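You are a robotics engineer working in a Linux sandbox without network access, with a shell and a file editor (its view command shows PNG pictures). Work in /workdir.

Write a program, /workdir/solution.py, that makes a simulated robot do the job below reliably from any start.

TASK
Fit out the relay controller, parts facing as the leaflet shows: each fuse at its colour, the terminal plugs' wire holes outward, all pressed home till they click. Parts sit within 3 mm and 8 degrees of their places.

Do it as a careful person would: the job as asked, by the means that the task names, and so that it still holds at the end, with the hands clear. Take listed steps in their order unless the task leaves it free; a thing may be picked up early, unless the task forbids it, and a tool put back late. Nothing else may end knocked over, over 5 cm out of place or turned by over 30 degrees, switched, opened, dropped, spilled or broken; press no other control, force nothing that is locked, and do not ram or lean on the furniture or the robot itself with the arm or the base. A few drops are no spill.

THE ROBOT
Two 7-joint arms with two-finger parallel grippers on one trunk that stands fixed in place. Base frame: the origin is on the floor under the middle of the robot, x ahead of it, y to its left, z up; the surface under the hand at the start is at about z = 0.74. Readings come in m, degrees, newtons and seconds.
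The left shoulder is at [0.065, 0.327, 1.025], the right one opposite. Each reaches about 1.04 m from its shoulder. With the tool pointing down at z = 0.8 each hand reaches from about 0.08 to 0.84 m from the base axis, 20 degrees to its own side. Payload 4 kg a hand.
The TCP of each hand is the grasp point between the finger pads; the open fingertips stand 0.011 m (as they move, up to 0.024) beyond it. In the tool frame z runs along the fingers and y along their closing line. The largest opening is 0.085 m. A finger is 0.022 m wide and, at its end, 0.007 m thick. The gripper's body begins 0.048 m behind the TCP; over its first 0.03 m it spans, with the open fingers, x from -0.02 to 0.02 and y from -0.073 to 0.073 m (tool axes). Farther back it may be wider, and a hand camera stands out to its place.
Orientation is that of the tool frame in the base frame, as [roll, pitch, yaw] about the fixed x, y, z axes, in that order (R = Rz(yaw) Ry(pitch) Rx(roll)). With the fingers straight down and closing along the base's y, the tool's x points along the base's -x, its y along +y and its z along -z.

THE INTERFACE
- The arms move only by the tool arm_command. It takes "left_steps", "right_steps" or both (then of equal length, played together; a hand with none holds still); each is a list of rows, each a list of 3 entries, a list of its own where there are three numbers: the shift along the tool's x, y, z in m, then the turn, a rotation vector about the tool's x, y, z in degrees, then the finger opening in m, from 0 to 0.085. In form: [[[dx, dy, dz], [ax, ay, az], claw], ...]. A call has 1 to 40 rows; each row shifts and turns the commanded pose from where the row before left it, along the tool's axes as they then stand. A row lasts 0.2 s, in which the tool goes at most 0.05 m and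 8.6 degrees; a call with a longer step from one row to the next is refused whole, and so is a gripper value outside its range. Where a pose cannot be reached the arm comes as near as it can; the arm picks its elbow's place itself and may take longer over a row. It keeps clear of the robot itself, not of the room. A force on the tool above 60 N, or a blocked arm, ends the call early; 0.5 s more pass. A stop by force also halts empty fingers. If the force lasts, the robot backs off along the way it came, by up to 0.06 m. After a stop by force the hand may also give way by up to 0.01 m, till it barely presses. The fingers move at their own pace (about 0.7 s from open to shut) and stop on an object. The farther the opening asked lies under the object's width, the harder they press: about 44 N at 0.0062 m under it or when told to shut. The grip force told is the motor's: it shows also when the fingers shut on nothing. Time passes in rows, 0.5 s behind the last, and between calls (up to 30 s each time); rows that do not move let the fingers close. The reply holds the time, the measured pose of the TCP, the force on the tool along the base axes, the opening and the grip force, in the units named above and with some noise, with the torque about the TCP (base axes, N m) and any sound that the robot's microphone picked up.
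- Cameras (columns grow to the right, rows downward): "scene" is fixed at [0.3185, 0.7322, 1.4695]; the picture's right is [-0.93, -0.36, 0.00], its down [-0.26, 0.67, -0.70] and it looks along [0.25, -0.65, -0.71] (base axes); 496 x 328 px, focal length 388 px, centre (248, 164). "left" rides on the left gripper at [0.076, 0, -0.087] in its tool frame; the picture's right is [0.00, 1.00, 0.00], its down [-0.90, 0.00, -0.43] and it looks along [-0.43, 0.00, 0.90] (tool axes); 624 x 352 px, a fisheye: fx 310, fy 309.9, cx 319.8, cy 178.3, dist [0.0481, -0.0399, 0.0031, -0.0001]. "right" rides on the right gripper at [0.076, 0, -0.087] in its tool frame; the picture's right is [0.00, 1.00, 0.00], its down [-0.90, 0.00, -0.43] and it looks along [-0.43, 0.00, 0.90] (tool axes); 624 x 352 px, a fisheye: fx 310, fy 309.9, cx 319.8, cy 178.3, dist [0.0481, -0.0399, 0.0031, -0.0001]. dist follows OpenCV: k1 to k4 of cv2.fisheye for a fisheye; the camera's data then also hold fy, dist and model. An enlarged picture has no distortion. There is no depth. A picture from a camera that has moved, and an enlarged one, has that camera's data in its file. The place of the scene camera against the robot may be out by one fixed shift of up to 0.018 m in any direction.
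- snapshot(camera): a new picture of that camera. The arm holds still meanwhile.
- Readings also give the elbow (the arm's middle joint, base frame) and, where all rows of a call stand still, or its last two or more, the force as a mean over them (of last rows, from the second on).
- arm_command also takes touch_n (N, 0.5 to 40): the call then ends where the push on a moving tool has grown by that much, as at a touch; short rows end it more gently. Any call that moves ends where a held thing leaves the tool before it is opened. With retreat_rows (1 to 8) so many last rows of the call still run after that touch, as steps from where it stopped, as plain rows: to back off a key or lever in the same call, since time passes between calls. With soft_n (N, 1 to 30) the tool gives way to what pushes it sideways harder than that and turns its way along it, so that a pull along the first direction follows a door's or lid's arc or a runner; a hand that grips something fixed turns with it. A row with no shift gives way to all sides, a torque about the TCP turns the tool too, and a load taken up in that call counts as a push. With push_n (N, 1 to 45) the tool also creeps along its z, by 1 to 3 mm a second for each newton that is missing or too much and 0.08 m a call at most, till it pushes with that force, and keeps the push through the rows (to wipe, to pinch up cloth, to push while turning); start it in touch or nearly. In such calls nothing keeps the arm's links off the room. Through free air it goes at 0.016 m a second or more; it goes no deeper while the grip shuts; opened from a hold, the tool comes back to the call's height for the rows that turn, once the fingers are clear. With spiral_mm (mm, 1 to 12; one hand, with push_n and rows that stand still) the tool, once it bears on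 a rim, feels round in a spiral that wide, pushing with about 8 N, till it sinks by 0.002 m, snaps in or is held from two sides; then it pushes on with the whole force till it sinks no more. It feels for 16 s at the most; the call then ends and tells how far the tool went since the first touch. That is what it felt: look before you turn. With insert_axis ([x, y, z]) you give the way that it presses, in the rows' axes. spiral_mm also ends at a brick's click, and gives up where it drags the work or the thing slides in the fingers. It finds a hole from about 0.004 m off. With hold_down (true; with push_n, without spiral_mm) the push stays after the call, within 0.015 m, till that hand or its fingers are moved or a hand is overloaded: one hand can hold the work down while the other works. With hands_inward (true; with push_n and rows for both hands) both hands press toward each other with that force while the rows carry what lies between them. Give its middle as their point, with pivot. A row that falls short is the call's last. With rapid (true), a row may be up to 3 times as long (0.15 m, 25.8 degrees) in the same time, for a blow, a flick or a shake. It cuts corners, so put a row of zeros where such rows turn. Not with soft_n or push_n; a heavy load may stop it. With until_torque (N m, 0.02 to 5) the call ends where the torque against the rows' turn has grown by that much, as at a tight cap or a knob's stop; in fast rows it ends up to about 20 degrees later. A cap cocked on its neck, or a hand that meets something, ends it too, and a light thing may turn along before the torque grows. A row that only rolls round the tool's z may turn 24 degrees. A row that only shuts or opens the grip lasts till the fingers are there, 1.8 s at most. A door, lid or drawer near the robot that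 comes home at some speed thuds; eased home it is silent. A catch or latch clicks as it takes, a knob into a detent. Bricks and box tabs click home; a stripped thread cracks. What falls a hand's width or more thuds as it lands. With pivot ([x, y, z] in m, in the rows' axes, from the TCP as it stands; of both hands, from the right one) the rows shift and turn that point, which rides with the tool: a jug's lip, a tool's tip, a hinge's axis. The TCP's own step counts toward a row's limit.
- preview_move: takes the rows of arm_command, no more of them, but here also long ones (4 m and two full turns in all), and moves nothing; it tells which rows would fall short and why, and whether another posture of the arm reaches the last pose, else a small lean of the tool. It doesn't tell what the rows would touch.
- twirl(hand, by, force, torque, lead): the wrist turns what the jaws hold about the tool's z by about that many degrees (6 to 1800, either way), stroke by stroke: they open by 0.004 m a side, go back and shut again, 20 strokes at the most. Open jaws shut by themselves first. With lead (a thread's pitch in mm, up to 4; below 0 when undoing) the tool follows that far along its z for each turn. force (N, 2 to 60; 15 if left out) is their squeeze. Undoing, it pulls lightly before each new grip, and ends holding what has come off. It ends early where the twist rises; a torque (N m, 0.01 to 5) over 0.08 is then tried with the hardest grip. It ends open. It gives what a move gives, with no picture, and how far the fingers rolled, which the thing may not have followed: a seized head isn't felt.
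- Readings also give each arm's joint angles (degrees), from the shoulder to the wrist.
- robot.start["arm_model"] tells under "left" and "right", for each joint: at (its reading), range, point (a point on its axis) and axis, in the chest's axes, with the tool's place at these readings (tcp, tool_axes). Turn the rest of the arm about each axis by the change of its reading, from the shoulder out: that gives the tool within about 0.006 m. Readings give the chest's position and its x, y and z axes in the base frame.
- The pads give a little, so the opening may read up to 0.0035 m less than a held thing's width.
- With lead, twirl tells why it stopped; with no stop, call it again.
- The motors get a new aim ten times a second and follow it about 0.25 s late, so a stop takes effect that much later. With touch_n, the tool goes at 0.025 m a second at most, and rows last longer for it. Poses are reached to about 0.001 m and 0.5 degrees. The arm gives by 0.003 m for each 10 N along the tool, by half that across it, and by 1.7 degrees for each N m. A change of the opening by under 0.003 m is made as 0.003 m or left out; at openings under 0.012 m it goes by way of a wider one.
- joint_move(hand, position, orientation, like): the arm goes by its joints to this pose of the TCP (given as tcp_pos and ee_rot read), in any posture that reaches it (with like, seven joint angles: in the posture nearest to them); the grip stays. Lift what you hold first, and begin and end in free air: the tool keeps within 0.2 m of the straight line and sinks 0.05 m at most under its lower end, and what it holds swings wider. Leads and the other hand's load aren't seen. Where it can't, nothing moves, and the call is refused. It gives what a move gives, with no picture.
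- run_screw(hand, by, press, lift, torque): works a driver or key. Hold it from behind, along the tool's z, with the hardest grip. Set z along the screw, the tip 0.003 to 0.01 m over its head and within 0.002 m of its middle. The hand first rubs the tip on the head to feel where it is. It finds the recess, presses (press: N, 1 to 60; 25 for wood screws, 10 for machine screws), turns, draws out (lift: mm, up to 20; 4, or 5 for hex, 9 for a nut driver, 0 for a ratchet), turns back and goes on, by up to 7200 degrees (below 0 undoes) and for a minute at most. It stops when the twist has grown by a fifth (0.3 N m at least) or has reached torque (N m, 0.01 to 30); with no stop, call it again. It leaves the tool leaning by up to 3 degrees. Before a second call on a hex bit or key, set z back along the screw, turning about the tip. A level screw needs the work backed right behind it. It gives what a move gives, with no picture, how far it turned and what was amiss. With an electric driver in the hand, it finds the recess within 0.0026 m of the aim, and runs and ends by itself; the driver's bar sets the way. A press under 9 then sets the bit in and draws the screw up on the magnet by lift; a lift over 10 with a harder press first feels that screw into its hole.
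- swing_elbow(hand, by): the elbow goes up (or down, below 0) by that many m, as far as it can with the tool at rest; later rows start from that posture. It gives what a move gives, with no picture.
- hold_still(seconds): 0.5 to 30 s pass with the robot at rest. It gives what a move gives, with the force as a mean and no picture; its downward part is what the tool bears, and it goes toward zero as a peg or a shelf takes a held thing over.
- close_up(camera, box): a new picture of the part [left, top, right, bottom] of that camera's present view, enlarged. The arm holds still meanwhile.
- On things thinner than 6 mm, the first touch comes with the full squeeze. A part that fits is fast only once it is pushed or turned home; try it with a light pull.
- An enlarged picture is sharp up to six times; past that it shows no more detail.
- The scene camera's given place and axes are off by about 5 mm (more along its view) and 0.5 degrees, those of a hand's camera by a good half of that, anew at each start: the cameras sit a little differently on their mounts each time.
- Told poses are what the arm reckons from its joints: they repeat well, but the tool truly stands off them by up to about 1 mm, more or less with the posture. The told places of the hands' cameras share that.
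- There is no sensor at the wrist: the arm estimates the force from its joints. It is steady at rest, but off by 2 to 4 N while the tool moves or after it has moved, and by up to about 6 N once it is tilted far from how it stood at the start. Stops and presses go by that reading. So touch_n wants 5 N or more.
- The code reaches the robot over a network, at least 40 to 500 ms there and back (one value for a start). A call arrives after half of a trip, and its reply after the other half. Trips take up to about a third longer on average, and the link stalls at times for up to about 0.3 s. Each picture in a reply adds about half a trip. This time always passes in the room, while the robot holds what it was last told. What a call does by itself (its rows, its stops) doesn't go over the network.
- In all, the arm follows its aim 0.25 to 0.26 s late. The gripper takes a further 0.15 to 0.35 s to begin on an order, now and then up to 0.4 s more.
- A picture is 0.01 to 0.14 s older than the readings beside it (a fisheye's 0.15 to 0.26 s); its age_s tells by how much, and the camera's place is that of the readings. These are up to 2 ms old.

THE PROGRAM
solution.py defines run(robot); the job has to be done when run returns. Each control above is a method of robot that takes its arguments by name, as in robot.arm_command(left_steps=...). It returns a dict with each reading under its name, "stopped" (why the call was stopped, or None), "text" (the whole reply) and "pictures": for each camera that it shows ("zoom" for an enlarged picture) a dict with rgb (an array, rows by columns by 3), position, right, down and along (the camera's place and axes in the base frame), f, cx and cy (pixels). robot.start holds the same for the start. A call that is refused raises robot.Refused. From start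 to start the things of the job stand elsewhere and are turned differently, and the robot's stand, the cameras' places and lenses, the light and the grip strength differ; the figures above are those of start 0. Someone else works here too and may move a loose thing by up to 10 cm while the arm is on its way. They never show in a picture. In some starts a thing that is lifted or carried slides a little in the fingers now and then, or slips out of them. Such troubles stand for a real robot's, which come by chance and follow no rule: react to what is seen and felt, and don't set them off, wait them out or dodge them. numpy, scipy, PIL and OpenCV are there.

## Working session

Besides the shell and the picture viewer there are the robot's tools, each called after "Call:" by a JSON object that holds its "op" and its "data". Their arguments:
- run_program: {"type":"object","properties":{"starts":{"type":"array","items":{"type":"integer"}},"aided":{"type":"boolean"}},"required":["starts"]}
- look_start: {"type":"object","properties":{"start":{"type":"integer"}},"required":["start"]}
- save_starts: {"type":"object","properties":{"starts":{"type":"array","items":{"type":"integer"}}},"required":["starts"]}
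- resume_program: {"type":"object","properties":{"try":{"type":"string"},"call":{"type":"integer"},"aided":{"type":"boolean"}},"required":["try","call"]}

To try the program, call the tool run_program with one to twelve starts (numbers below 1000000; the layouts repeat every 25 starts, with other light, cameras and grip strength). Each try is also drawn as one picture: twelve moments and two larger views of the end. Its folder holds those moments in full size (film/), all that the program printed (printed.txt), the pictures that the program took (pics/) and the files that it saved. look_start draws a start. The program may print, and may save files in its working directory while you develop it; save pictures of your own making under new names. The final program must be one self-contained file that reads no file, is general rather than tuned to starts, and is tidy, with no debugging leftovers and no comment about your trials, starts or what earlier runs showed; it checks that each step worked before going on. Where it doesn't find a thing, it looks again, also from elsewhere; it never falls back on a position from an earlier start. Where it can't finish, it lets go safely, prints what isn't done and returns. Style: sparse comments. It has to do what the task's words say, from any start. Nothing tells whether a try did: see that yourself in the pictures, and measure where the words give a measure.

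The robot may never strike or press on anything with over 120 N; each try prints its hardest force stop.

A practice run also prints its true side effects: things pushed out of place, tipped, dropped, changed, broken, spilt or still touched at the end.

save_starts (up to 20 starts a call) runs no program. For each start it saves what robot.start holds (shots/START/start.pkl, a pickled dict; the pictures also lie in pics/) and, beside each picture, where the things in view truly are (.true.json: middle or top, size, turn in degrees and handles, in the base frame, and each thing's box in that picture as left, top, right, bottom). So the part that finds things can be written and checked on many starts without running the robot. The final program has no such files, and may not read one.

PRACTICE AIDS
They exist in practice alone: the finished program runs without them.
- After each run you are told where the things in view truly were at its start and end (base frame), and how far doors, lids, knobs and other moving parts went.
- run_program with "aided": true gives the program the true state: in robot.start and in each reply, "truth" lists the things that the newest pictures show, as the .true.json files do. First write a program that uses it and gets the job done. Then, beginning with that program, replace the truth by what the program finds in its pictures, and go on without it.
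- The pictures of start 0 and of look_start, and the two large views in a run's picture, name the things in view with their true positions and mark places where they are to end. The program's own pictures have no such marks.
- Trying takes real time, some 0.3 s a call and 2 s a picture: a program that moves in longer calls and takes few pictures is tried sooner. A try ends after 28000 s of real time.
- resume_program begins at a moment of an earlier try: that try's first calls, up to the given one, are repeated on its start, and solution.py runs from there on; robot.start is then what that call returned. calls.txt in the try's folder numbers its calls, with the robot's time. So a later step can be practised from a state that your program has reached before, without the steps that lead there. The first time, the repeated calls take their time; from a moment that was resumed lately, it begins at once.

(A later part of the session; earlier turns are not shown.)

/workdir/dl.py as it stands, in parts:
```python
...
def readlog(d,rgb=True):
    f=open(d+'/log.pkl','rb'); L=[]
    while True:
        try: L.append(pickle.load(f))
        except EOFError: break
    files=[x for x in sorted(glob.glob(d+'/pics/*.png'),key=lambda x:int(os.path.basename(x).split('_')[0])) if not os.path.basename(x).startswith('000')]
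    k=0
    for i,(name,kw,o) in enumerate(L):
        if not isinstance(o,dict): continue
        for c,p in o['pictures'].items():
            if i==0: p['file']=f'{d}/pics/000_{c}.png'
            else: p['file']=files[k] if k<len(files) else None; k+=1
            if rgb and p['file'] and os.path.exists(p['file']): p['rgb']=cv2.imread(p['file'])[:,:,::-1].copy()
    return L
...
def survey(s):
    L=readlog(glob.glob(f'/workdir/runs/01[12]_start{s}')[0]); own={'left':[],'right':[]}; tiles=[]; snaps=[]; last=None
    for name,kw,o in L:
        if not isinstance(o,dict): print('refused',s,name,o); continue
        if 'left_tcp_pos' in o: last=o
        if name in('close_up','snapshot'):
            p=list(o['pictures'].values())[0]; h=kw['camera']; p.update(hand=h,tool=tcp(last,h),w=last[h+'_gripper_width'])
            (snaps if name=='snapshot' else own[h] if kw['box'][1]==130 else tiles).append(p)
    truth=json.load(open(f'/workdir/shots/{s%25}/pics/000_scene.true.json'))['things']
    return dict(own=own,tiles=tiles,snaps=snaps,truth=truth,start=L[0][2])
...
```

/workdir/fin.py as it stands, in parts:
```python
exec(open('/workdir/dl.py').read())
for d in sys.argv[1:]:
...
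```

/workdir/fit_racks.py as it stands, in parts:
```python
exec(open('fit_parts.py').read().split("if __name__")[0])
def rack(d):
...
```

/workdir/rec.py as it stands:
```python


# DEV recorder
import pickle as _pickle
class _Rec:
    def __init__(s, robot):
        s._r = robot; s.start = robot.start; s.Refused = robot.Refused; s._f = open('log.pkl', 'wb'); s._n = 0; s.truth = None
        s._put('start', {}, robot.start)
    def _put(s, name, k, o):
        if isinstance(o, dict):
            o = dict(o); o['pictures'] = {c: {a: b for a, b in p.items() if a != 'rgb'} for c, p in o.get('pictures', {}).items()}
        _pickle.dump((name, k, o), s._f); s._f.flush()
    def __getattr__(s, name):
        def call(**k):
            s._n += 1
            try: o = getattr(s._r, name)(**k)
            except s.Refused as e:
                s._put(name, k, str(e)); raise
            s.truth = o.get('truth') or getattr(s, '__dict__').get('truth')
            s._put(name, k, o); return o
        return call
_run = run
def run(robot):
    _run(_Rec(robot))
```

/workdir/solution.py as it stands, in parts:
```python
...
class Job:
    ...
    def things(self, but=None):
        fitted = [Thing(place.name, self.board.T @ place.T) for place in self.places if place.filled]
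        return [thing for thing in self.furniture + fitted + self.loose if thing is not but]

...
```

Call:
{"op": "resume_program", "data": {"try": "013_start3", "call": 67, "aided": true}}

```text
start 3: the program ran to its end; ended at 156 s after 31 calls; force stops 0; side effects: none; picture: runs/020_start3/film.png
truly, at the start (base frame, m): red fuse middle [0.58, 0.231, 0.754], turned -90.0 degrees; blue fuse middle [0.739, 0.298, 0.742], turned -110.0 degrees; yellow fuse middle [0.625, 0.161, 0.742], turned -65.0 degrees; green fuse middle [0.555, 0.168, 0.742], turned -165.0 degrees; green terminal plug middle [0.437, 0.276, 0.746], turned -138.0 degrees; green terminal plug middle [0.505, 0.279, 0.756], turned -90.0 degrees; green terminal plug middle [0.539, 0.226, 0.746], turned -68.0 degrees; green terminal plug middle [0.418, 0.087, 0.746], turned 103.0 degrees; blue display module middle [0.527, -0.246, 0.749], turned -65.0 degrees; purple control module middle [0.655, -0.448, 0.749], turned -90.0 degrees; red radio module middle [0.715, -0.109, 0.754], turned -138.0 degrees; white knob middle [0.731, -0.018, 0.748], turned -155.0 degrees; orange relay middle [0.624, 0.327, 0.75], turned 77.0 degrees; orange relay middle [0.793, 0.257, 0.75], turned -67.0 degrees; orange relay middle [0.709, 0.112, 0.75], turned -106.0 degrees; orange relay middle [0.794, 0.175, 0.75], turned 40.0 degrees
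truly, at the end (base frame, m): red fuse middle [0.566, 0.067, 0.755], turned -178.0 degrees; blue fuse middle [0.739, 0.298, 0.742], turned -110.0 degrees; yellow fuse middle [0.625, 0.161, 0.742], turned -65.0 degrees; green fuse middle [0.555, 0.168, 0.742], turned -165.0 degrees; green terminal plug middle [0.437, 0.276, 0.746], turned -138.0 degrees; green terminal plug middle [0.505, 0.279, 0.756], turned -90.0 degrees; green terminal plug middle [0.539, 0.226, 0.746], turned -68.0 degrees; green terminal plug middle [0.418, 0.087, 0.746], turned 103.0 degrees; blue display module middle [0.527, -0.246, 0.749], turned -65.0 degrees; purple control module middle [0.655, -0.448, 0.749], turned -90.0 degrees; red radio module middle [0.715, -0.109, 0.754], turned -138.0 degrees; white knob middle [0.731, -0.018, 0.748], turned -155.0 degrees; orange relay middle [0.624, 0.327, 0.75], turned 77.0 degrees; orange relay middle [0.793, 0.257, 0.75], turned -67.0 degrees; orange relay middle [0.709, 0.112, 0.75], turned -106.0 degrees; orange relay middle [0.794, 0.175, 0.75], turned 40.0 degrees
in [-0.2 -0.4 -2.1] [-1.3, -0.1, 2.1] ([0.55, 0.077, 0.77], 0) 0
open [-0.3 -0.4 -2.2] [-1.1, 0.0, 1.1] ([0.548, 0.077, 0.771], 15) 0
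board [ -0.2  20.1 -21.3] [0.3, 0.1, 0.9] ([0.566, 0.067, 0.755], 87) 0
0 [ 0.   0.  -0.1] [-5.56, 3.88, 21.36] [-0.04, 0.28, 0.08]
  back [0.1 0.2 2.9] [0.48, -0.2, -1.11]
board [  0.1  20.8 -21.7] [-0.2, 0.3, 2.2] ([0.566, 0.067, 0.755], 87) 0
0.15 [ 0.   0.  -0.1] [-3.3, 2.27, 20.79] [0.05, 0.18, 0.05]
  back [ 0.6 -0.7  3. ] [0.13, -0.12, -0.67]
board [  0.8  20.1 -21.3] [-0.6, 1.3, 2.4] ([0.566, 0.067, 0.755], 87) 0
0.3 [ 0.  -0.1 -0.1] [-1.33, 1.62, 20.29] [-0.23, 0.03, 0.02]
  back [ 0.7 -0.3  2.9] [-0.46, 0.66, -0.05]
over [-0.1 -0.2  3.4] [-1.5, -0.2, 0.0] ([0.566, 0.067, 0.755], 87) 0
press [ -3.1   1.4 -15.6] [-1.6, -0.5, 1.0] ([0.566, 0.067, 0.755], 87) 0
end [ 0.4 -0.2 44.7] [-0.3, -0.8, -1.5] ([0.566, 0.067, 0.755], 87) 0
```

```bash
cd /workdir && cat > replay.py <<'E'
# replays a run with its own solution.py; dumps the inputs of in_hand and locate
import sys,glob,pickle,os,numpy as np,cv2
d=glob.glob('/workdir/runs/'+sys.argv[1])[0]
G={}; exec(open('/workdir/dl.py').read(),G); L=G['readlog'](d,False)
os.makedirs('/tmp/rp'+sys.argv[1],exist_ok=True); os.chdir('/tmp/rp'+sys.argv[1])
def load(o):
    o=dict(o); o['pictures']={c:dict(p,rgb=cv2.imread(p['file'])[:,:,::-1].copy()) for c,p in o['pictures'].items()}; return o
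class R:
    class Refused(Exception): pass
    def __init__(s): s.start=load(L[0][2]); s.i=0; s.truth=None
    def __getattr__(s,name):
        def call(**k):
            s.i+=1; n,kk,o=L[s.i]; assert n==name,(s.i,n,name)
            if not isinstance(o,dict): raise R.Refused(o)
            s.truth=o.get('truth') or s.truth
            return load(o)
        return call
S={'__name__':'sol'}; exec(compile(open(d+'/solution.py').read(),'sol','exec'),S)
out=[]; robot=R()
vi=S['View'].__init__
def init(self,picture,*a,**k): vi(self,picture,*a,**k); self.pic={x:y for x,y in picture.items() if x!='rgb'}; self.args=a; self.truth=robot.truth
S['View'].__init__=init
def vd(v): return dict(pic=v.pic,shift=v.args[0],gain=v.args[1].copy(),screens=v.args[2],tool=v.tool,truth=v.truth)
def sd(job,part): return [(t.name if t.name!='rack' else S['RACKS'].index(t.shape),t.T) for t in job.things(part)]
J=S['Job']; ih,lo=J.in_hand,J.locate
def in_hand(job,part,held,view):
    r=ih(job,part,held,view); out.append(dict(what='held',name=part.name,held=held,new=r,view=vd(view),things=sd(job,part),t=job.link.readings['time'])); return r
def locate(job,part,sights):
    out.append(dict(what='locate',name=part.name,T=part.T,placed=part.placed,views=[vd(s.view) for s in sights],things=sd(job,part),t=job.link.readings['time'])); lo(job,part,sights); out[-1]['new']=part.T
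J.in_hand,J.locate=in_hand,locate
try: S['_run'](robot)
finally: pickle.dump(out,open(d+'/fits.pkl','wb')); print(len(out),robot.i,len(L))
E
(time python3 replay.py 013_start1) 2>&1 | tail -5 & (time python3 replay.py 013_start3) 2>&1 | tail -5; wait
```

```text
102 1059 1060

real	2m36.825s
user	2m30.389s
sys	0m0.254s
100 1188 1189

real	3m6.638s
user	3m12.836s
sys	0m0.423s
```

```bash
cd /workdir && ls && wc -l src/*.py && cat mk.sh && cat src/a_head.py src/b_kin.py
```

```text
__pycache__
a.txt
ab.sh
b.txt
board_fit.pkl
board_fit2.pkl
board_fit3.pkl
board_fit4.pkl
body.py
calib.pkl
cat.py
colours.pkl
dev2.py
devlib.py
dl.py
fin.py
fit_board.py
fit_board2.py
fit_board3.py
fit_board4.py
fit_fing.py
fit_parts.py
fit_racks.py
fitm.py
found_a.pkl
found_b.pkl
furn_a.pkl
furn_b.pkl
lg.py
lst.py
mk.sh
mont.py
old_vision.py
ortho.py
parts_fit.pkl
pics
rec.py
replay.py
runs
shots
solution.py
src
st0.pkl
st0.py
start0
t1.py
t10.py
t11.py
t12.py
t13.py
t2.py
t3.py
t4.py
t5.py
t6.py
t7.py
t8.py
t9.py
t_kin.py
t_kin2.py
t_orth.py
v
x1.py
x2.py
  103 src/a_head.py
  101 src/b_kin.py
  144 src/c_shapes.py
  120 src/d_things.py
  150 src/e_pictures.py
   43 src/f_hand.py
  114 src/g_find.py
  236 src/h_parts.py
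  198 src/i_plan.py
  192 src/j_arm.py
  374 src/k_job.py
 1775 total
cd /workdir && cat src/*.py rec.py > solution.py && python3 -m py_compile solution.py && wc -l solution.py
"""Fits fuses, terminal plugs, modules, knob and relays to the relay controller."""
from functools import cache, cached_property

import cv2
import numpy as np
from scipy import ndimage
from scipy.optimize import linear_sum_assignment
from scipy.spatial import ConvexHull, KDTree
from scipy.spatial.transform import Rotation

MM = 0.001
HANDS = ("left", "right")
EX, EY, EZ = np.eye(3)
TABLE = 0.74

# Each stuff's colour, how much its brightness varies and how glossy it is.
PALETTE = {
    "mat": ((130, 155, 168), 0.3, 0.0), "grey": ((140, 139, 135), 0.3, 0.0), "black": ((36, 36, 36), 0.5, 0.1),
    "paper": ((200, 192, 175), 0.2, 0.0), "metal": ((175, 175, 172), 0.5, 0.5), "laminate": ((32, 96, 50), 0.3, 0.4),
    "red": ((160, 42, 36), 0.45, 0.2), "blue": ((45, 78, 150), 0.5, 0.15), "yellow": ((205, 170, 35), 0.45, 0.2),
    "green": ((55, 150, 72), 0.35, 0.2), "orange": ((200, 102, 28), 0.35, 0.2), "purple": ((88, 42, 128), 0.35, 0.2),
    "olive": ((135, 150, 90), 0.3, 0.5), "brass": ((105, 88, 42), 0.45, 0.3),
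}
STUFFS = list(PALETTE)


def vec(*v):
    return np.array(v, float)


def unit(v):
    return v / (np.linalg.norm(v, axis=-1, keepdims=True) + 1e-12)


def rot(axis, degrees):
    x, y, z = unit(np.asarray(axis, float))
    k = np.array([[0, -z, y], [z, 0, -x], [-y, x, 0]])
    a = np.radians(degrees)
    return np.eye(3) + np.sin(a) * k + (1 - np.cos(a)) * (k @ k)


def rotvec(R):
    return Rotation.from_matrix(R).as_rotvec()


def from_rotvec(v):
    return rot(v, np.degrees(np.linalg.norm(v)))


def angle(R):
    return float(np.degrees(np.arccos(np.clip((np.trace(R) - 1) / 2, -1, 1))))


def wrap(degrees):
    return (degrees + 180) % 360 - 180


def heading(v):
    return float(np.degrees(np.arctan2(v[1], v[0])))


def pose(R=None, p=(0, 0, 0)):
    T = np.eye(4)
    if R is not None:
        T[:3, :3] = R
    T[:3, 3] = p
    return T


def inv(T):
    return pose(T[:3, :3].T, -T[:3, :3].T @ T[:3, 3])


def apply(T, points):
    return np.asarray(points) @ T[:3, :3].T + T[:3, 3]


def shifted(T, by):
    return pose(T[:3, :3], T[:3, 3] + by)


def gap(A, B):
    """Distance and angle between two poses."""
    return float(np.linalg.norm(A[:3, 3] - B[:3, 3])), angle(A[:3, :3].T @ B[:3, :3])


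def blend(A, B, share):
    turn = from_rotvec(share * rotvec(A[:3, :3].T @ B[:3, :3]))
    return pose(A[:3, :3] @ turn, A[:3, 3] + share * (B[:3, 3] - A[:3, 3]))


def toward(a, b):
    """The smallest turn that takes direction a to direction b."""
    axis = np.cross(a, b)
    if np.linalg.norm(axis) < 1e-6:
        axis = np.cross(a, np.eye(3)[np.abs(a).argmin()])
    return rot(axis, np.degrees(np.arccos(np.clip(unit(a) @ unit(b), -1, 1))))


def downward(yaw=0.0, lean=0.0, roll=0.0):
    """Tool axes, fingers down; at yaw 0 the camera is on the robot's side and lean points the fingers ahead."""
    return rot(EZ, yaw) @ rot(EY, -lean) @ rot(EX, roll) @ np.diag([-1.0, 1.0, -1.0])


# ---------------------------------------------------------------- arm kinematics

class Kinematics:
    def __init__(self, model, chest):
        self.limits = np.array(model["range"], float)
        self.axes = np.array([unit(np.array(a)) for a in model["axis"]]) @ chest[:3, :3].T
        self.points = apply(chest, model["point"])
        self.tool = chest @ pose(np.array(model["tool_axes"]).T, model["tcp"])
        self.tool, self.points, self.axes = self.chain(-np.array(model["at"]))
        self.tool[:3, :3] = Rotation.from_matrix(self.tool[:3, :3]).as_matrix()
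        self.signs = np.sign(self.axes.sum(1))
        z = self.points[:, 2]
        self.shoulder = vec(*self.points[0, :2], z[1])
        self.upper, self.fore, self.hand = z[3] - z[1], z[5] - z[3], self.tool[2, 3] - z[5]
        self.side = np.sign(self.shoulder[1])

    def chain(self, q):
        """Tool pose, joint places and joint axes."""
        R, t = np.eye(3), np.zeros(3)
        points, axes = np.empty((7, 3)), np.empty((7, 3))
        for i in range(7):
            points[i], axes[i] = R @ self.points[i] + t, R @ self.axes[i]
            Q = rot(self.axes[i], q[i])
            t = t + R @ (self.points[i] - Q @ self.points[i])
            R = R @ Q
        return pose(R, t) @ self.tool, points, axes

    def refine(self, T, q):
        q = np.array(q, float)
        for _ in range(14):
            now, points, axes = self.chain(q)
            error = np.r_[T[:3, 3] - now[:3, 3], 0.3 * rotvec(T[:3, :3] @ now[:3, :3].T)]
            if np.abs(error).max() < 5e-5:
                return q
            J = np.vstack([np.cross(axes, now[:3, 3] - points).T, 0.3 * axes.T])
            step = np.degrees(J.T @ np.linalg.solve(J @ J.T + 1e-5 * np.eye(6), error))
            q += step * min(1.0, 20 / np.abs(step).max())
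        return None

    def strain(self, q):
        """Cost of standing near a joint's end or near a singular posture."""
        q = np.atleast_2d(q)
        room = np.minimum(q - self.limits[:, 0], self.limits[:, 1] - q)
        cost = (np.maximum(0, 1 - room / vec(30, 20, 30, 22, 30, 18, 25)) ** 2).sum(1) * 6
        cost += 3 * np.maximum(0, 1 - np.abs(q[:, 5]) / 25) ** 2 + 2 * np.maximum(0, 1 - np.abs(q[:, 1]) / 18) ** 2
        return np.where(room.min(1) < 4, np.inf, cost)

    def rough(self, T):
        """Elbow-up postures of an arm without link offsets, with their costs."""
        reach = T[:3, 3] - self.hand * T[:3, 2] - self.shoulder
        d = np.linalg.norm(reach)
        if not 0.2 < d < self.upper + self.fore - 0.003:
            return np.zeros((0, 7)), np.zeros(0)
        ahead = reach / d
        up = unit(EZ - ahead * ahead[2])
        swivel = np.radians(np.arange(-30, 71, 10.0))
        along = (self.upper ** 2 - self.fore ** 2 + d * d) / (2 * d)
        out = np.outer(np.cos(swivel), up) + np.outer(np.sin(swivel), self.side * np.cross(up, ahead))
        elbow = along * ahead + np.sqrt(max(self.upper ** 2 - along ** 2, 0)) * out

        def aim(v):
            a = np.stack([np.arctan2(v[:, 1], v[:, 0]), np.arctan2(np.hypot(v[:, 0], v[:, 1]), v[:, 2])], 1)
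            return a, Rotation.from_euler("ZY", a).as_matrix()
        a12, R2 = aim(elbow)
        a34, R4 = aim(np.einsum("nji,nj->ni", R2, reach - elbow))
        M = np.transpose(R2 @ R4, (0, 2, 1)) @ T[:3, :3] @ self.tool[:3, :3].T
        a56, R6 = aim(M[:, :, 2])
        M = np.transpose(R6, (0, 2, 1)) @ M
        q = np.degrees(np.hstack([a12, a34, a56, np.arctan2(M[:, 1, :1], M[:, 0, :1])]))
        flipped = q * vec(1, 1, 1, 1, 1, -1, 1) + vec(0, 0, 0, 0, 180, 0, 180)
        q = wrap(np.vstack([q, flipped]) * self.signs)
        low = np.maximum(0, 0.10 - elbow[:, 2]) * 30
        cost = self.strain(q) + np.tile(((np.degrees(swivel) - 15) / 35) ** 2 + low, 2) + (q[:, 4] / 130) ** 2
        return q, cost

    def cost(self, T):
        costs = self.rough(T)[1]
        return float(costs.min()) if len(costs) else np.inf

    def solve(self, T, near=None, then=()):
        """A comfortable posture at T from which the poses in 'then' can be followed."""
        q, cost = self.rough(T)
        if near is not None and len(q):
            cost = cost + (np.abs(q - near) / 200).sum(1)
        best = (np.inf, None)
        for i in np.argsort(cost)[:6]:
            if cost[i] > best[0] or not np.isfinite(cost[i]):
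                break
            exact = last = self.refine(T, q[i])
            total, before = cost[i], T
            for goal in (T, *then):
                steps = 1 + int(max(np.array(gap(before, goal)) / (0.08, 25)))
                for k in range(steps):
                    last = None if last is None else self.refine(blend(before, goal, (k + 1) / steps), last)
                total += np.inf if last is None else 0.5 * self.strain(last)[0]
                before = goal
            if total < best[0]:
                best = (total, exact)
        return best[1]
```

```bash
cd /workdir && cat src/c_shapes.py src/d_things.py
```

```text
# ---------------------------------------------------------------- shapes

def block(stuff, size, z, at=(0, 0), bevel=0.0):
    """A box, or with one number for its size an upright cylinder, in mm; without thickness it is a mark."""
    half = np.broadcast_to(size, 2) / 2
    return stuff, MM * np.array([[*(at - half), z[0]], [*(at + half), z[-1]]]), np.isscalar(size), bevel * MM


def slabs(origins, directions, boxes):
    """Where each ray enters and leaves each box, axis by axis."""
    slope = 1 / np.where(np.abs(directions) < 1e-9, 1e-9, directions)[:, None]
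    origins = np.broadcast_to(origins, directions.shape)[:, None]
    a, b = (boxes[:, 0] - origins) * slope, (boxes[:, 1] - origins) * slope
    return np.minimum(a, b), np.maximum(a, b)


def hidden(points, eye, screens):
    """Which points lie behind the screens, each a pose with its boxes."""
    out = np.zeros(len(points), bool)
    for T, boxes in screens:
        local = apply(inv(T), points)
        enter, leave = slabs(local, apply(inv(T), eye) - local, boxes)
        out |= (np.maximum(enter.max(2), 0) < np.minimum(leave.min(2), 1)).any(1)
    return out


def corners(boxes):
    pick = np.array([[i, j, k] for i in (0, 1) for j in (0, 1) for k in (0, 1)])
    return boxes[:, pick, np.arange(3)]


def spaced(lo, hi, step):
    return np.linspace(lo, hi, 1 + int(np.ceil((hi - lo) / step - 1e-6)))


def grid(*axes):
    return np.stack(np.meshgrid(*axes, indexing="ij"), -1)


def box_skin(box, step):
    """Points all over a box, with their normals."""
    points, normals = [], []
    for k in range(3):
        for side in (0, 1):
            face = grid(*(box[side, i:i + 1] if i == k else spaced(*box[:, i], step) for i in range(3))).reshape(-1, 3)
            points.append(face)
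            normals.append(np.tile(np.eye(3)[k] * (2 * side - 1), (len(face), 1)))
    return np.vstack(points), np.vstack(normals)


class Shape:
    """Blocks, with points along their edges."""

    def __init__(self, blocks, spacing=1.0):
        stuffs, self.boxes, self.round, bevels = (np.array(c) for c in zip(*blocks))
        self.stuffs = np.array([STUFFS.index(s) for s in stuffs])
        self.solid = (self.boxes[:, 1] > self.boxes[:, 0]).all(1)
        self.lo, self.hi = self.boxes[:, 0].min(0), self.boxes[:, 1].max(0)
        self.middle, self.reach = (self.lo + self.hi) / 2, np.linalg.norm(self.hi - self.lo) / 2
        sizes = self.boxes[:, 1] - self.boxes[:, 0]
        trim = np.minimum(0.1 * MM + 0.45 * bevels[:, None], sizes / 3) + 0.15 * sizes * np.outer(self.round, EX + EY)
        self.cores = (self.boxes + np.stack([trim, -trim], 1))[self.solid]
        lines = []
        for box, is_round, bevel in zip(self.boxes, self.round, bevels):
            lines += (self.cylinder_lines if is_round else self.box_lines)(box.mean(0), (box[1] - box[0]) / 2, bevel)
        start, end, n1, n2, bevel, flank = (np.array(c) for c in zip(*lines))
        lengths = np.linalg.norm(end - start, axis=1)
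        counts = np.maximum(1, lengths / (spacing * MM)).astype(int)
        line = np.repeat(np.arange(len(counts)), counts)
        share = np.concatenate([(np.arange(n) + 0.75) / (n + 0.5) for n in counts])[:, None]
        points, directions = start[line] + share * (end - start)[line], ((end - start) / lengths[:, None])[line]
        self.edges = points, directions, n1[line], n2[line], bevel[line], flank[line]
        self.skins = {}

    def box_lines(self, centre, half, bevel):
        lines, half = [], half - bevel
        face = (half == 0) * np.sign(centre - self.boxes[0].mean(0))
        for k in np.flatnonzero(half):
            d, a, b = np.roll(np.eye(3), -k, 0)
            for n1, n2 in ((a, b), (-a, -b)) + (() if face.any() else ((a, -b), (-a, b))):
                mid = centre + half * (n1 + n2)
                lines.append((mid - half * d, mid + half * d, *((face, face) if face.any() else (n1, n2)), bevel, 0))
        return lines

    def cylinder_lines(self, centre, half, bevel):
        lines = [(centre - half * EZ, centre + half * EZ, EX, EX, half[0], s) for s in (1, -1) if half[2]]
        for a in np.linspace(0, 2 * np.pi, int(np.clip(half[0] * 5000, 8, 48)), endpoint=False):
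            out = vec(np.cos(a), np.sin(a), 0)
            for up in (EZ, -EZ) if half[2] else (EZ * np.sign(centre - self.boxes[0].mean(0)),):
                mid, along = centre + (half - bevel) * (out + up), np.cross(EZ, out) * 0.2 * MM
                lines.append((mid - along, mid + along, out if half[2] else up, up, bevel, 0))
        return lines

    def outline(self, eye):
        """The edge points that face the eye, their directions, and which are mere creases."""
        p, d, n1, n2, bevel, flank = self.edges
        sight = unit(eye - p)
        c1, c2 = (sight * n1).sum(1), (sight * n2).sum(1)
        across = unit(np.cross(d, sight))
        across *= np.where(flank != 0, flank, np.sign((across * (n1 + n2)).sum(1)))[:, None]
        crease = (np.minimum(c1, c2) > 0) & (flank == 0)
        p = p + bevel[:, None] * np.where(crease[:, None], (n1 + n2) * 0.7071, across)
        facing = (flank != 0) | np.where(crease, np.minimum(c1, c2) > 0.12, np.maximum(c1, c2) > 0.02)
        i = np.flatnonzero(facing & (np.abs((d * sight).sum(1)) < 0.97))
        i = i[~hidden(p[i], eye, [(np.eye(4), self.cores)])]
        return p[i], d[i], crease[i] & (n1 != n2).any(1)[i]

    def cast(self, origins, directions):
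        """How far each ray goes and which stuff it meets; -1 for none."""
        boxes = self.boxes + np.outer(~self.solid, (-2e-5, 2e-5))[:, :, None]
        enter, leave = slabs(origins, directions, boxes)
        for i in np.flatnonzero(self.round):
            o, d = (origins - boxes[i].mean(0))[..., :2], directions[:, :2]
            a, b = (d * d).sum(1) + 1e-12, (o * d).sum(1)
            root = b * b - a * ((o * o).sum(-1) - (np.ptp(boxes[i, :, 0]) / 2) ** 2)
            half = np.where(root > 0, np.sqrt(np.abs(root)), -1.0)
            enter[:, i, :2], leave[:, i, :2] = ((-b - half) / a)[:, None], ((half - b) / a)[:, None]
        way = np.where(enter.max(2) < leave.min(2), enter.max(2), np.inf)
        return way.min(1), np.where(np.isfinite(way.min(1)), self.stuffs[way.argmin(1)], -1)

    def skin(self, step):
        """Points all over the outside, their normals and their stuffs."""
        if step not in self.skins:
            pieces = []
            for i in np.flatnonzero(self.solid):
                box = self.boxes[i]
                p, n = box_skin(box, step)
                if self.round[i]:
                    out = (p - box.mean(0)) * (EX + EY)
                    p = p - out + unit(out) * np.abs(out).max(1, keepdims=True)
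                    n = np.where(n[:, 2:] == 0, unit(out), n)
                outside = self.depth(p + n * 1e-4, self.cores - vec(1, -1)[:, None] * 1e-4) <= 0
                pieces.append((p[outside], n[outside], np.full(outside.sum(), self.stuffs[i])))
            self.skins[step] = [np.concatenate(c) for c in zip(*pieces)]
        return self.skins[step]

    def depth(self, points, boxes=None, sole=0.0):
        """How deep the points lie in a block, counted from its sides or top; below 0 outside."""
        boxes = self.boxes[self.solid] if boxes is None else boxes
        over = points[:, None] - boxes[:, 0]
        over[..., 2] = np.where(over[..., 2] > -sole, np.inf, over[..., 2])
        return np.minimum(over, boxes[:, 1] - points[:, None]).min(2).max(1)


# ---------------------------------------------------------------- the parts and the furniture

class Kind:
    """A sort of part; its origin is where it rests on its socket, z up."""

    def __init__(self, blocks, turns=(0,), spacing=0.7, stands=True, handles=()):
        self.shape, self.turns, self.stands = Shape(blocks, spacing), [pose(rot(EZ, a)) for a in turns], stands
        self.handles = handles
        self.closings = [*(rot(EZ, a)[:, 0] for a in range(0, 180, 30 if self.shape.round[0] else 90)), EZ]
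        self.stuffs = np.unique(self.shape.stuffs)
        self.telling = [self.shape.stuffs[0], *(k for k in self.stuffs if STUFFS[k] == "olive")]
        self.cell = self.shape.reach / 9
        self.entry = -self.shape.lo[2] or 10.5 * MM

    @cached_property
    def hull(self):
        points = self.shape.skin(2.5 * MM)[0]
        return points[ConvexHull(points).vertices]

    @cached_property
    def body(self):
        points = self.shape.skin(4 * MM)[0]
        return points[points[:, 2] > -1e-6]

    @cached_property
    def rests(self):
        """The part's directions that can point up while it lies still."""
        boxes = self.shape.boxes
        centre = np.average(boxes.mean(1), 0, np.prod(boxes[:, 1] - boxes[:, 0], 1))
        ups = [EZ]
        for up in -ConvexHull(self.hull).equations[:, :3]:
            heights = self.hull @ up
            feet = ((self.hull - centre) @ toward(EZ, up))[heights < heights.min() + 0.2 * MM, :2]
            stands = ConvexHull(feet, qhull_options="QJ").equations[:, 2].max() < -0.3 * MM
            if stands and (np.array(ups) @ up).max() < 0.999:
                ups.append(up)
        return np.array(ups)

    @cached_property
    def templates(self):
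        """Lines of sight all round, and for each the share of every stuff in a grid of cells."""
        k = np.arange(240) + 0.5
        z, a = 1 - k / 120, k * 2.39996
        sights = np.stack([np.sqrt(1 - z * z) * np.cos(a), np.sqrt(1 - z * z) * np.sin(a), z], 1)
        frames = np.array([toward(EZ, s) for s in sights])
        steps = (np.arange(38) - 18.5) * self.cell / 2
        rays = grid(steps, steps, [-0.1]).reshape(-1, 3)
        met = np.array([self.shape.cast(self.shape.middle + rays @ F.T, np.tile(F[:, 2], (len(rays), 1)))[1] for F in frames])
        shares = (met.reshape(-1, 19, 2, 19, 2, 1) == self.stuffs).mean((2, 4), dtype=np.float32)
        return frames, shares.reshape(len(frames), -1)

    @cached_property
    def area(self):
        return self.templates[1].sum(1).mean() * self.cell ** 2

    def unrest(self, T):
        """How unlikely the part is to lie that way on a bare table: high, or on its head."""
        def height(up):
            return self.shape.middle @ up - (self.hull @ up).min()
        return 15 * (height(T[2, :3]) - min(map(height, self.rests))) + 0.08 * (T[2, 2] < -0.5)

    def apart(self, A, B):
        """Distance and angle between two poses, alike turns of the part not counted."""
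        return (np.linalg.norm(apply(A, self.shape.middle) - apply(B, self.shape.middle)),
                min(gap(A @ S, B)[1] for S in self.turns))


def module(colour, size, *blocks):
    return Kind([block(colour, size, (0, 1.6), bevel=0.2), block("black", (20, 8), (-9, 0)), *blocks],
                handles=[2 + i for i, (_, box, *_) in enumerate(blocks) if np.ptp(box[:, 2]) > 5 * MM])


FUSE_COLOURS = ("red", "blue", "yellow", "green")
PARTS = {f"{c} fuse": Kind([block(c, (18.4, 4.9), (0, 10.3), bevel=0.4), block(c, (19.1, 5.3), (10.3, 12.4), bevel=0.4),
                            *(block("metal", (5.3, 0.9), (-6.5, 0), (x, 0)) for x in (-4.7, 4.7))], (0, 180), 0.5, False)
         for c in FUSE_COLOURS}
PARTS["plug"] = Kind([block("green", (21.1, 12.5), (0, 14), bevel=0.5), block("green", (19, 7), (-8, 0), bevel=0.4),
                      *(block("metal", 3.6, (14,), (x, 0.4)) for x in (-7.5, -2.5, 2.5, 7.5)),
                      *(block("black", (3.6, 0), (2.5, 9.5), (x, -6.25)) for x in (-7.5, -2.5, 2.5, 7.5))], spacing=0.6)
PARTS["display module"] = module("blue", (48, 30), block("black", (44, 20), (1.6, 9.5), (0, -3), 0.3),
                                 block("olive", (39, 15), (9.5,), (0, -3)), block("metal", (22, 3), (1.6, 5.4), (0, 11), 0.3))
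PARTS["control module"] = module("purple", (50, 28), block("metal", (20.2, 20.2), (1.6, 9.4), (-13, 0), 0.3),
                                 block("black", (14, 12), (1.6, 2.8), (12, 0)))
PARTS["radio module"] = module("red", (30, 28), block("metal", (18.2, 20.2), (1.6, 9.6), (-3, 0), 0.3),
                               block("orange", 5, (1.6, 20), (11, 9), 0.3))
PARTS["knob"] = Kind([block("metal", 19, (0, 11), bevel=0.2), block("metal", 18, (11, 15.7), bevel=1),
                      block("metal", 13, (15.7,)), block("black", 6.5, (0,))], range(0, 360, 15))
PARTS["relay"] = Kind([block("orange", (21, 27), (3, 31), bevel=1), block("black", (21, 26.7), (0, 3), bevel=0.3),
                       *(block("brass", (4.9, 1.3), (-9, 0), (x, y)) for x in (-5.2, 5.2) for y in (-7, 7))], (0, 180))

# The board's origin is the middle of its top; its plugs' side is -y.
COLUMNS = (-98, -57, -16, 25)
MODULE_PLACES = {"display module": (86, 46), "control module": (86, -2), "radio module": (68, -50)}
BOARD_HEIGHT = 12.6 * MM
BOARD = Shape([
    block("laminate", (249.6, 149.6), (-1.6, 0)), block("grey", (283, 160), (-12.6, -9.6)),
    *(block("black", (25, 31), (0, 11), (x, 38), 0.5) for x in COLUMNS),
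    *(block("black", (24, 10), (0, 8.5), (x, -10), 0.5) for x in COLUMNS),
    *(block("paper", (22.4, 7.3), (0,), (x, -23)) for x in COLUMNS),
    *(block("green", (25.6, 13.5), (0, 10), (x, -54), 0.3) for x in COLUMNS),
    *(block("laminate", (20.7, 8.8), (10,), (x, -54)) for x in COLUMNS),
    *(block("black", (26.4, 14.5), (0, 10), at, 0.3) for at in MODULE_PLACES.values()),
    block("metal", (13, 13), (0, 5.8), (108, -50)), block("metal", 6, (5.8, 19.5), (108, -50))], 2)
RACKS = [Shape([block("grey", (196, width), (0, height), bevel=0.3),
                *(block("black", pocket, (height,), (x, 0)) for x in places)], 2)
         for width, height, pocket, places in (
             (29, 11.5, (15.8, 2), (-72, -24, 24, 72)), (33, 13, (20.8, 8.8), (-72, -24, 24, 72)),
             (42.5, 14.5, (17.2, 16), (-72, -24, 24, 72)), (48.6, 13.5, (21.7, 9.9), (-67, 6, 71)))]
LEAFLET = Shape([block("paper", (420, 297), (-2, 0), (0, 148.5))], 4)
LEAFLET_FOOT = Shape([block("paper", (420, 195), (0, 1), (0, 97.5))], 4)
LEAFLET_SLOPE = pose(rot(EX, 60))


def places(colours):
    """Name and pose on the board of every part, in the leaflet's order."""
    rows = [*((f"{c} fuse", x, -10, 8.5) for c, x in zip(colours, COLUMNS)), *(("plug", x, -54, 10) for x in COLUMNS),
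            *((name, *at, 10) for name, at in MODULE_PLACES.items()), ("knob", 108, -50, 9), *(("relay", x, 38, 11) for x in COLUMNS)]
    return [(name, pose(p=vec(*at) * MM)) for name, *at in rows]
```

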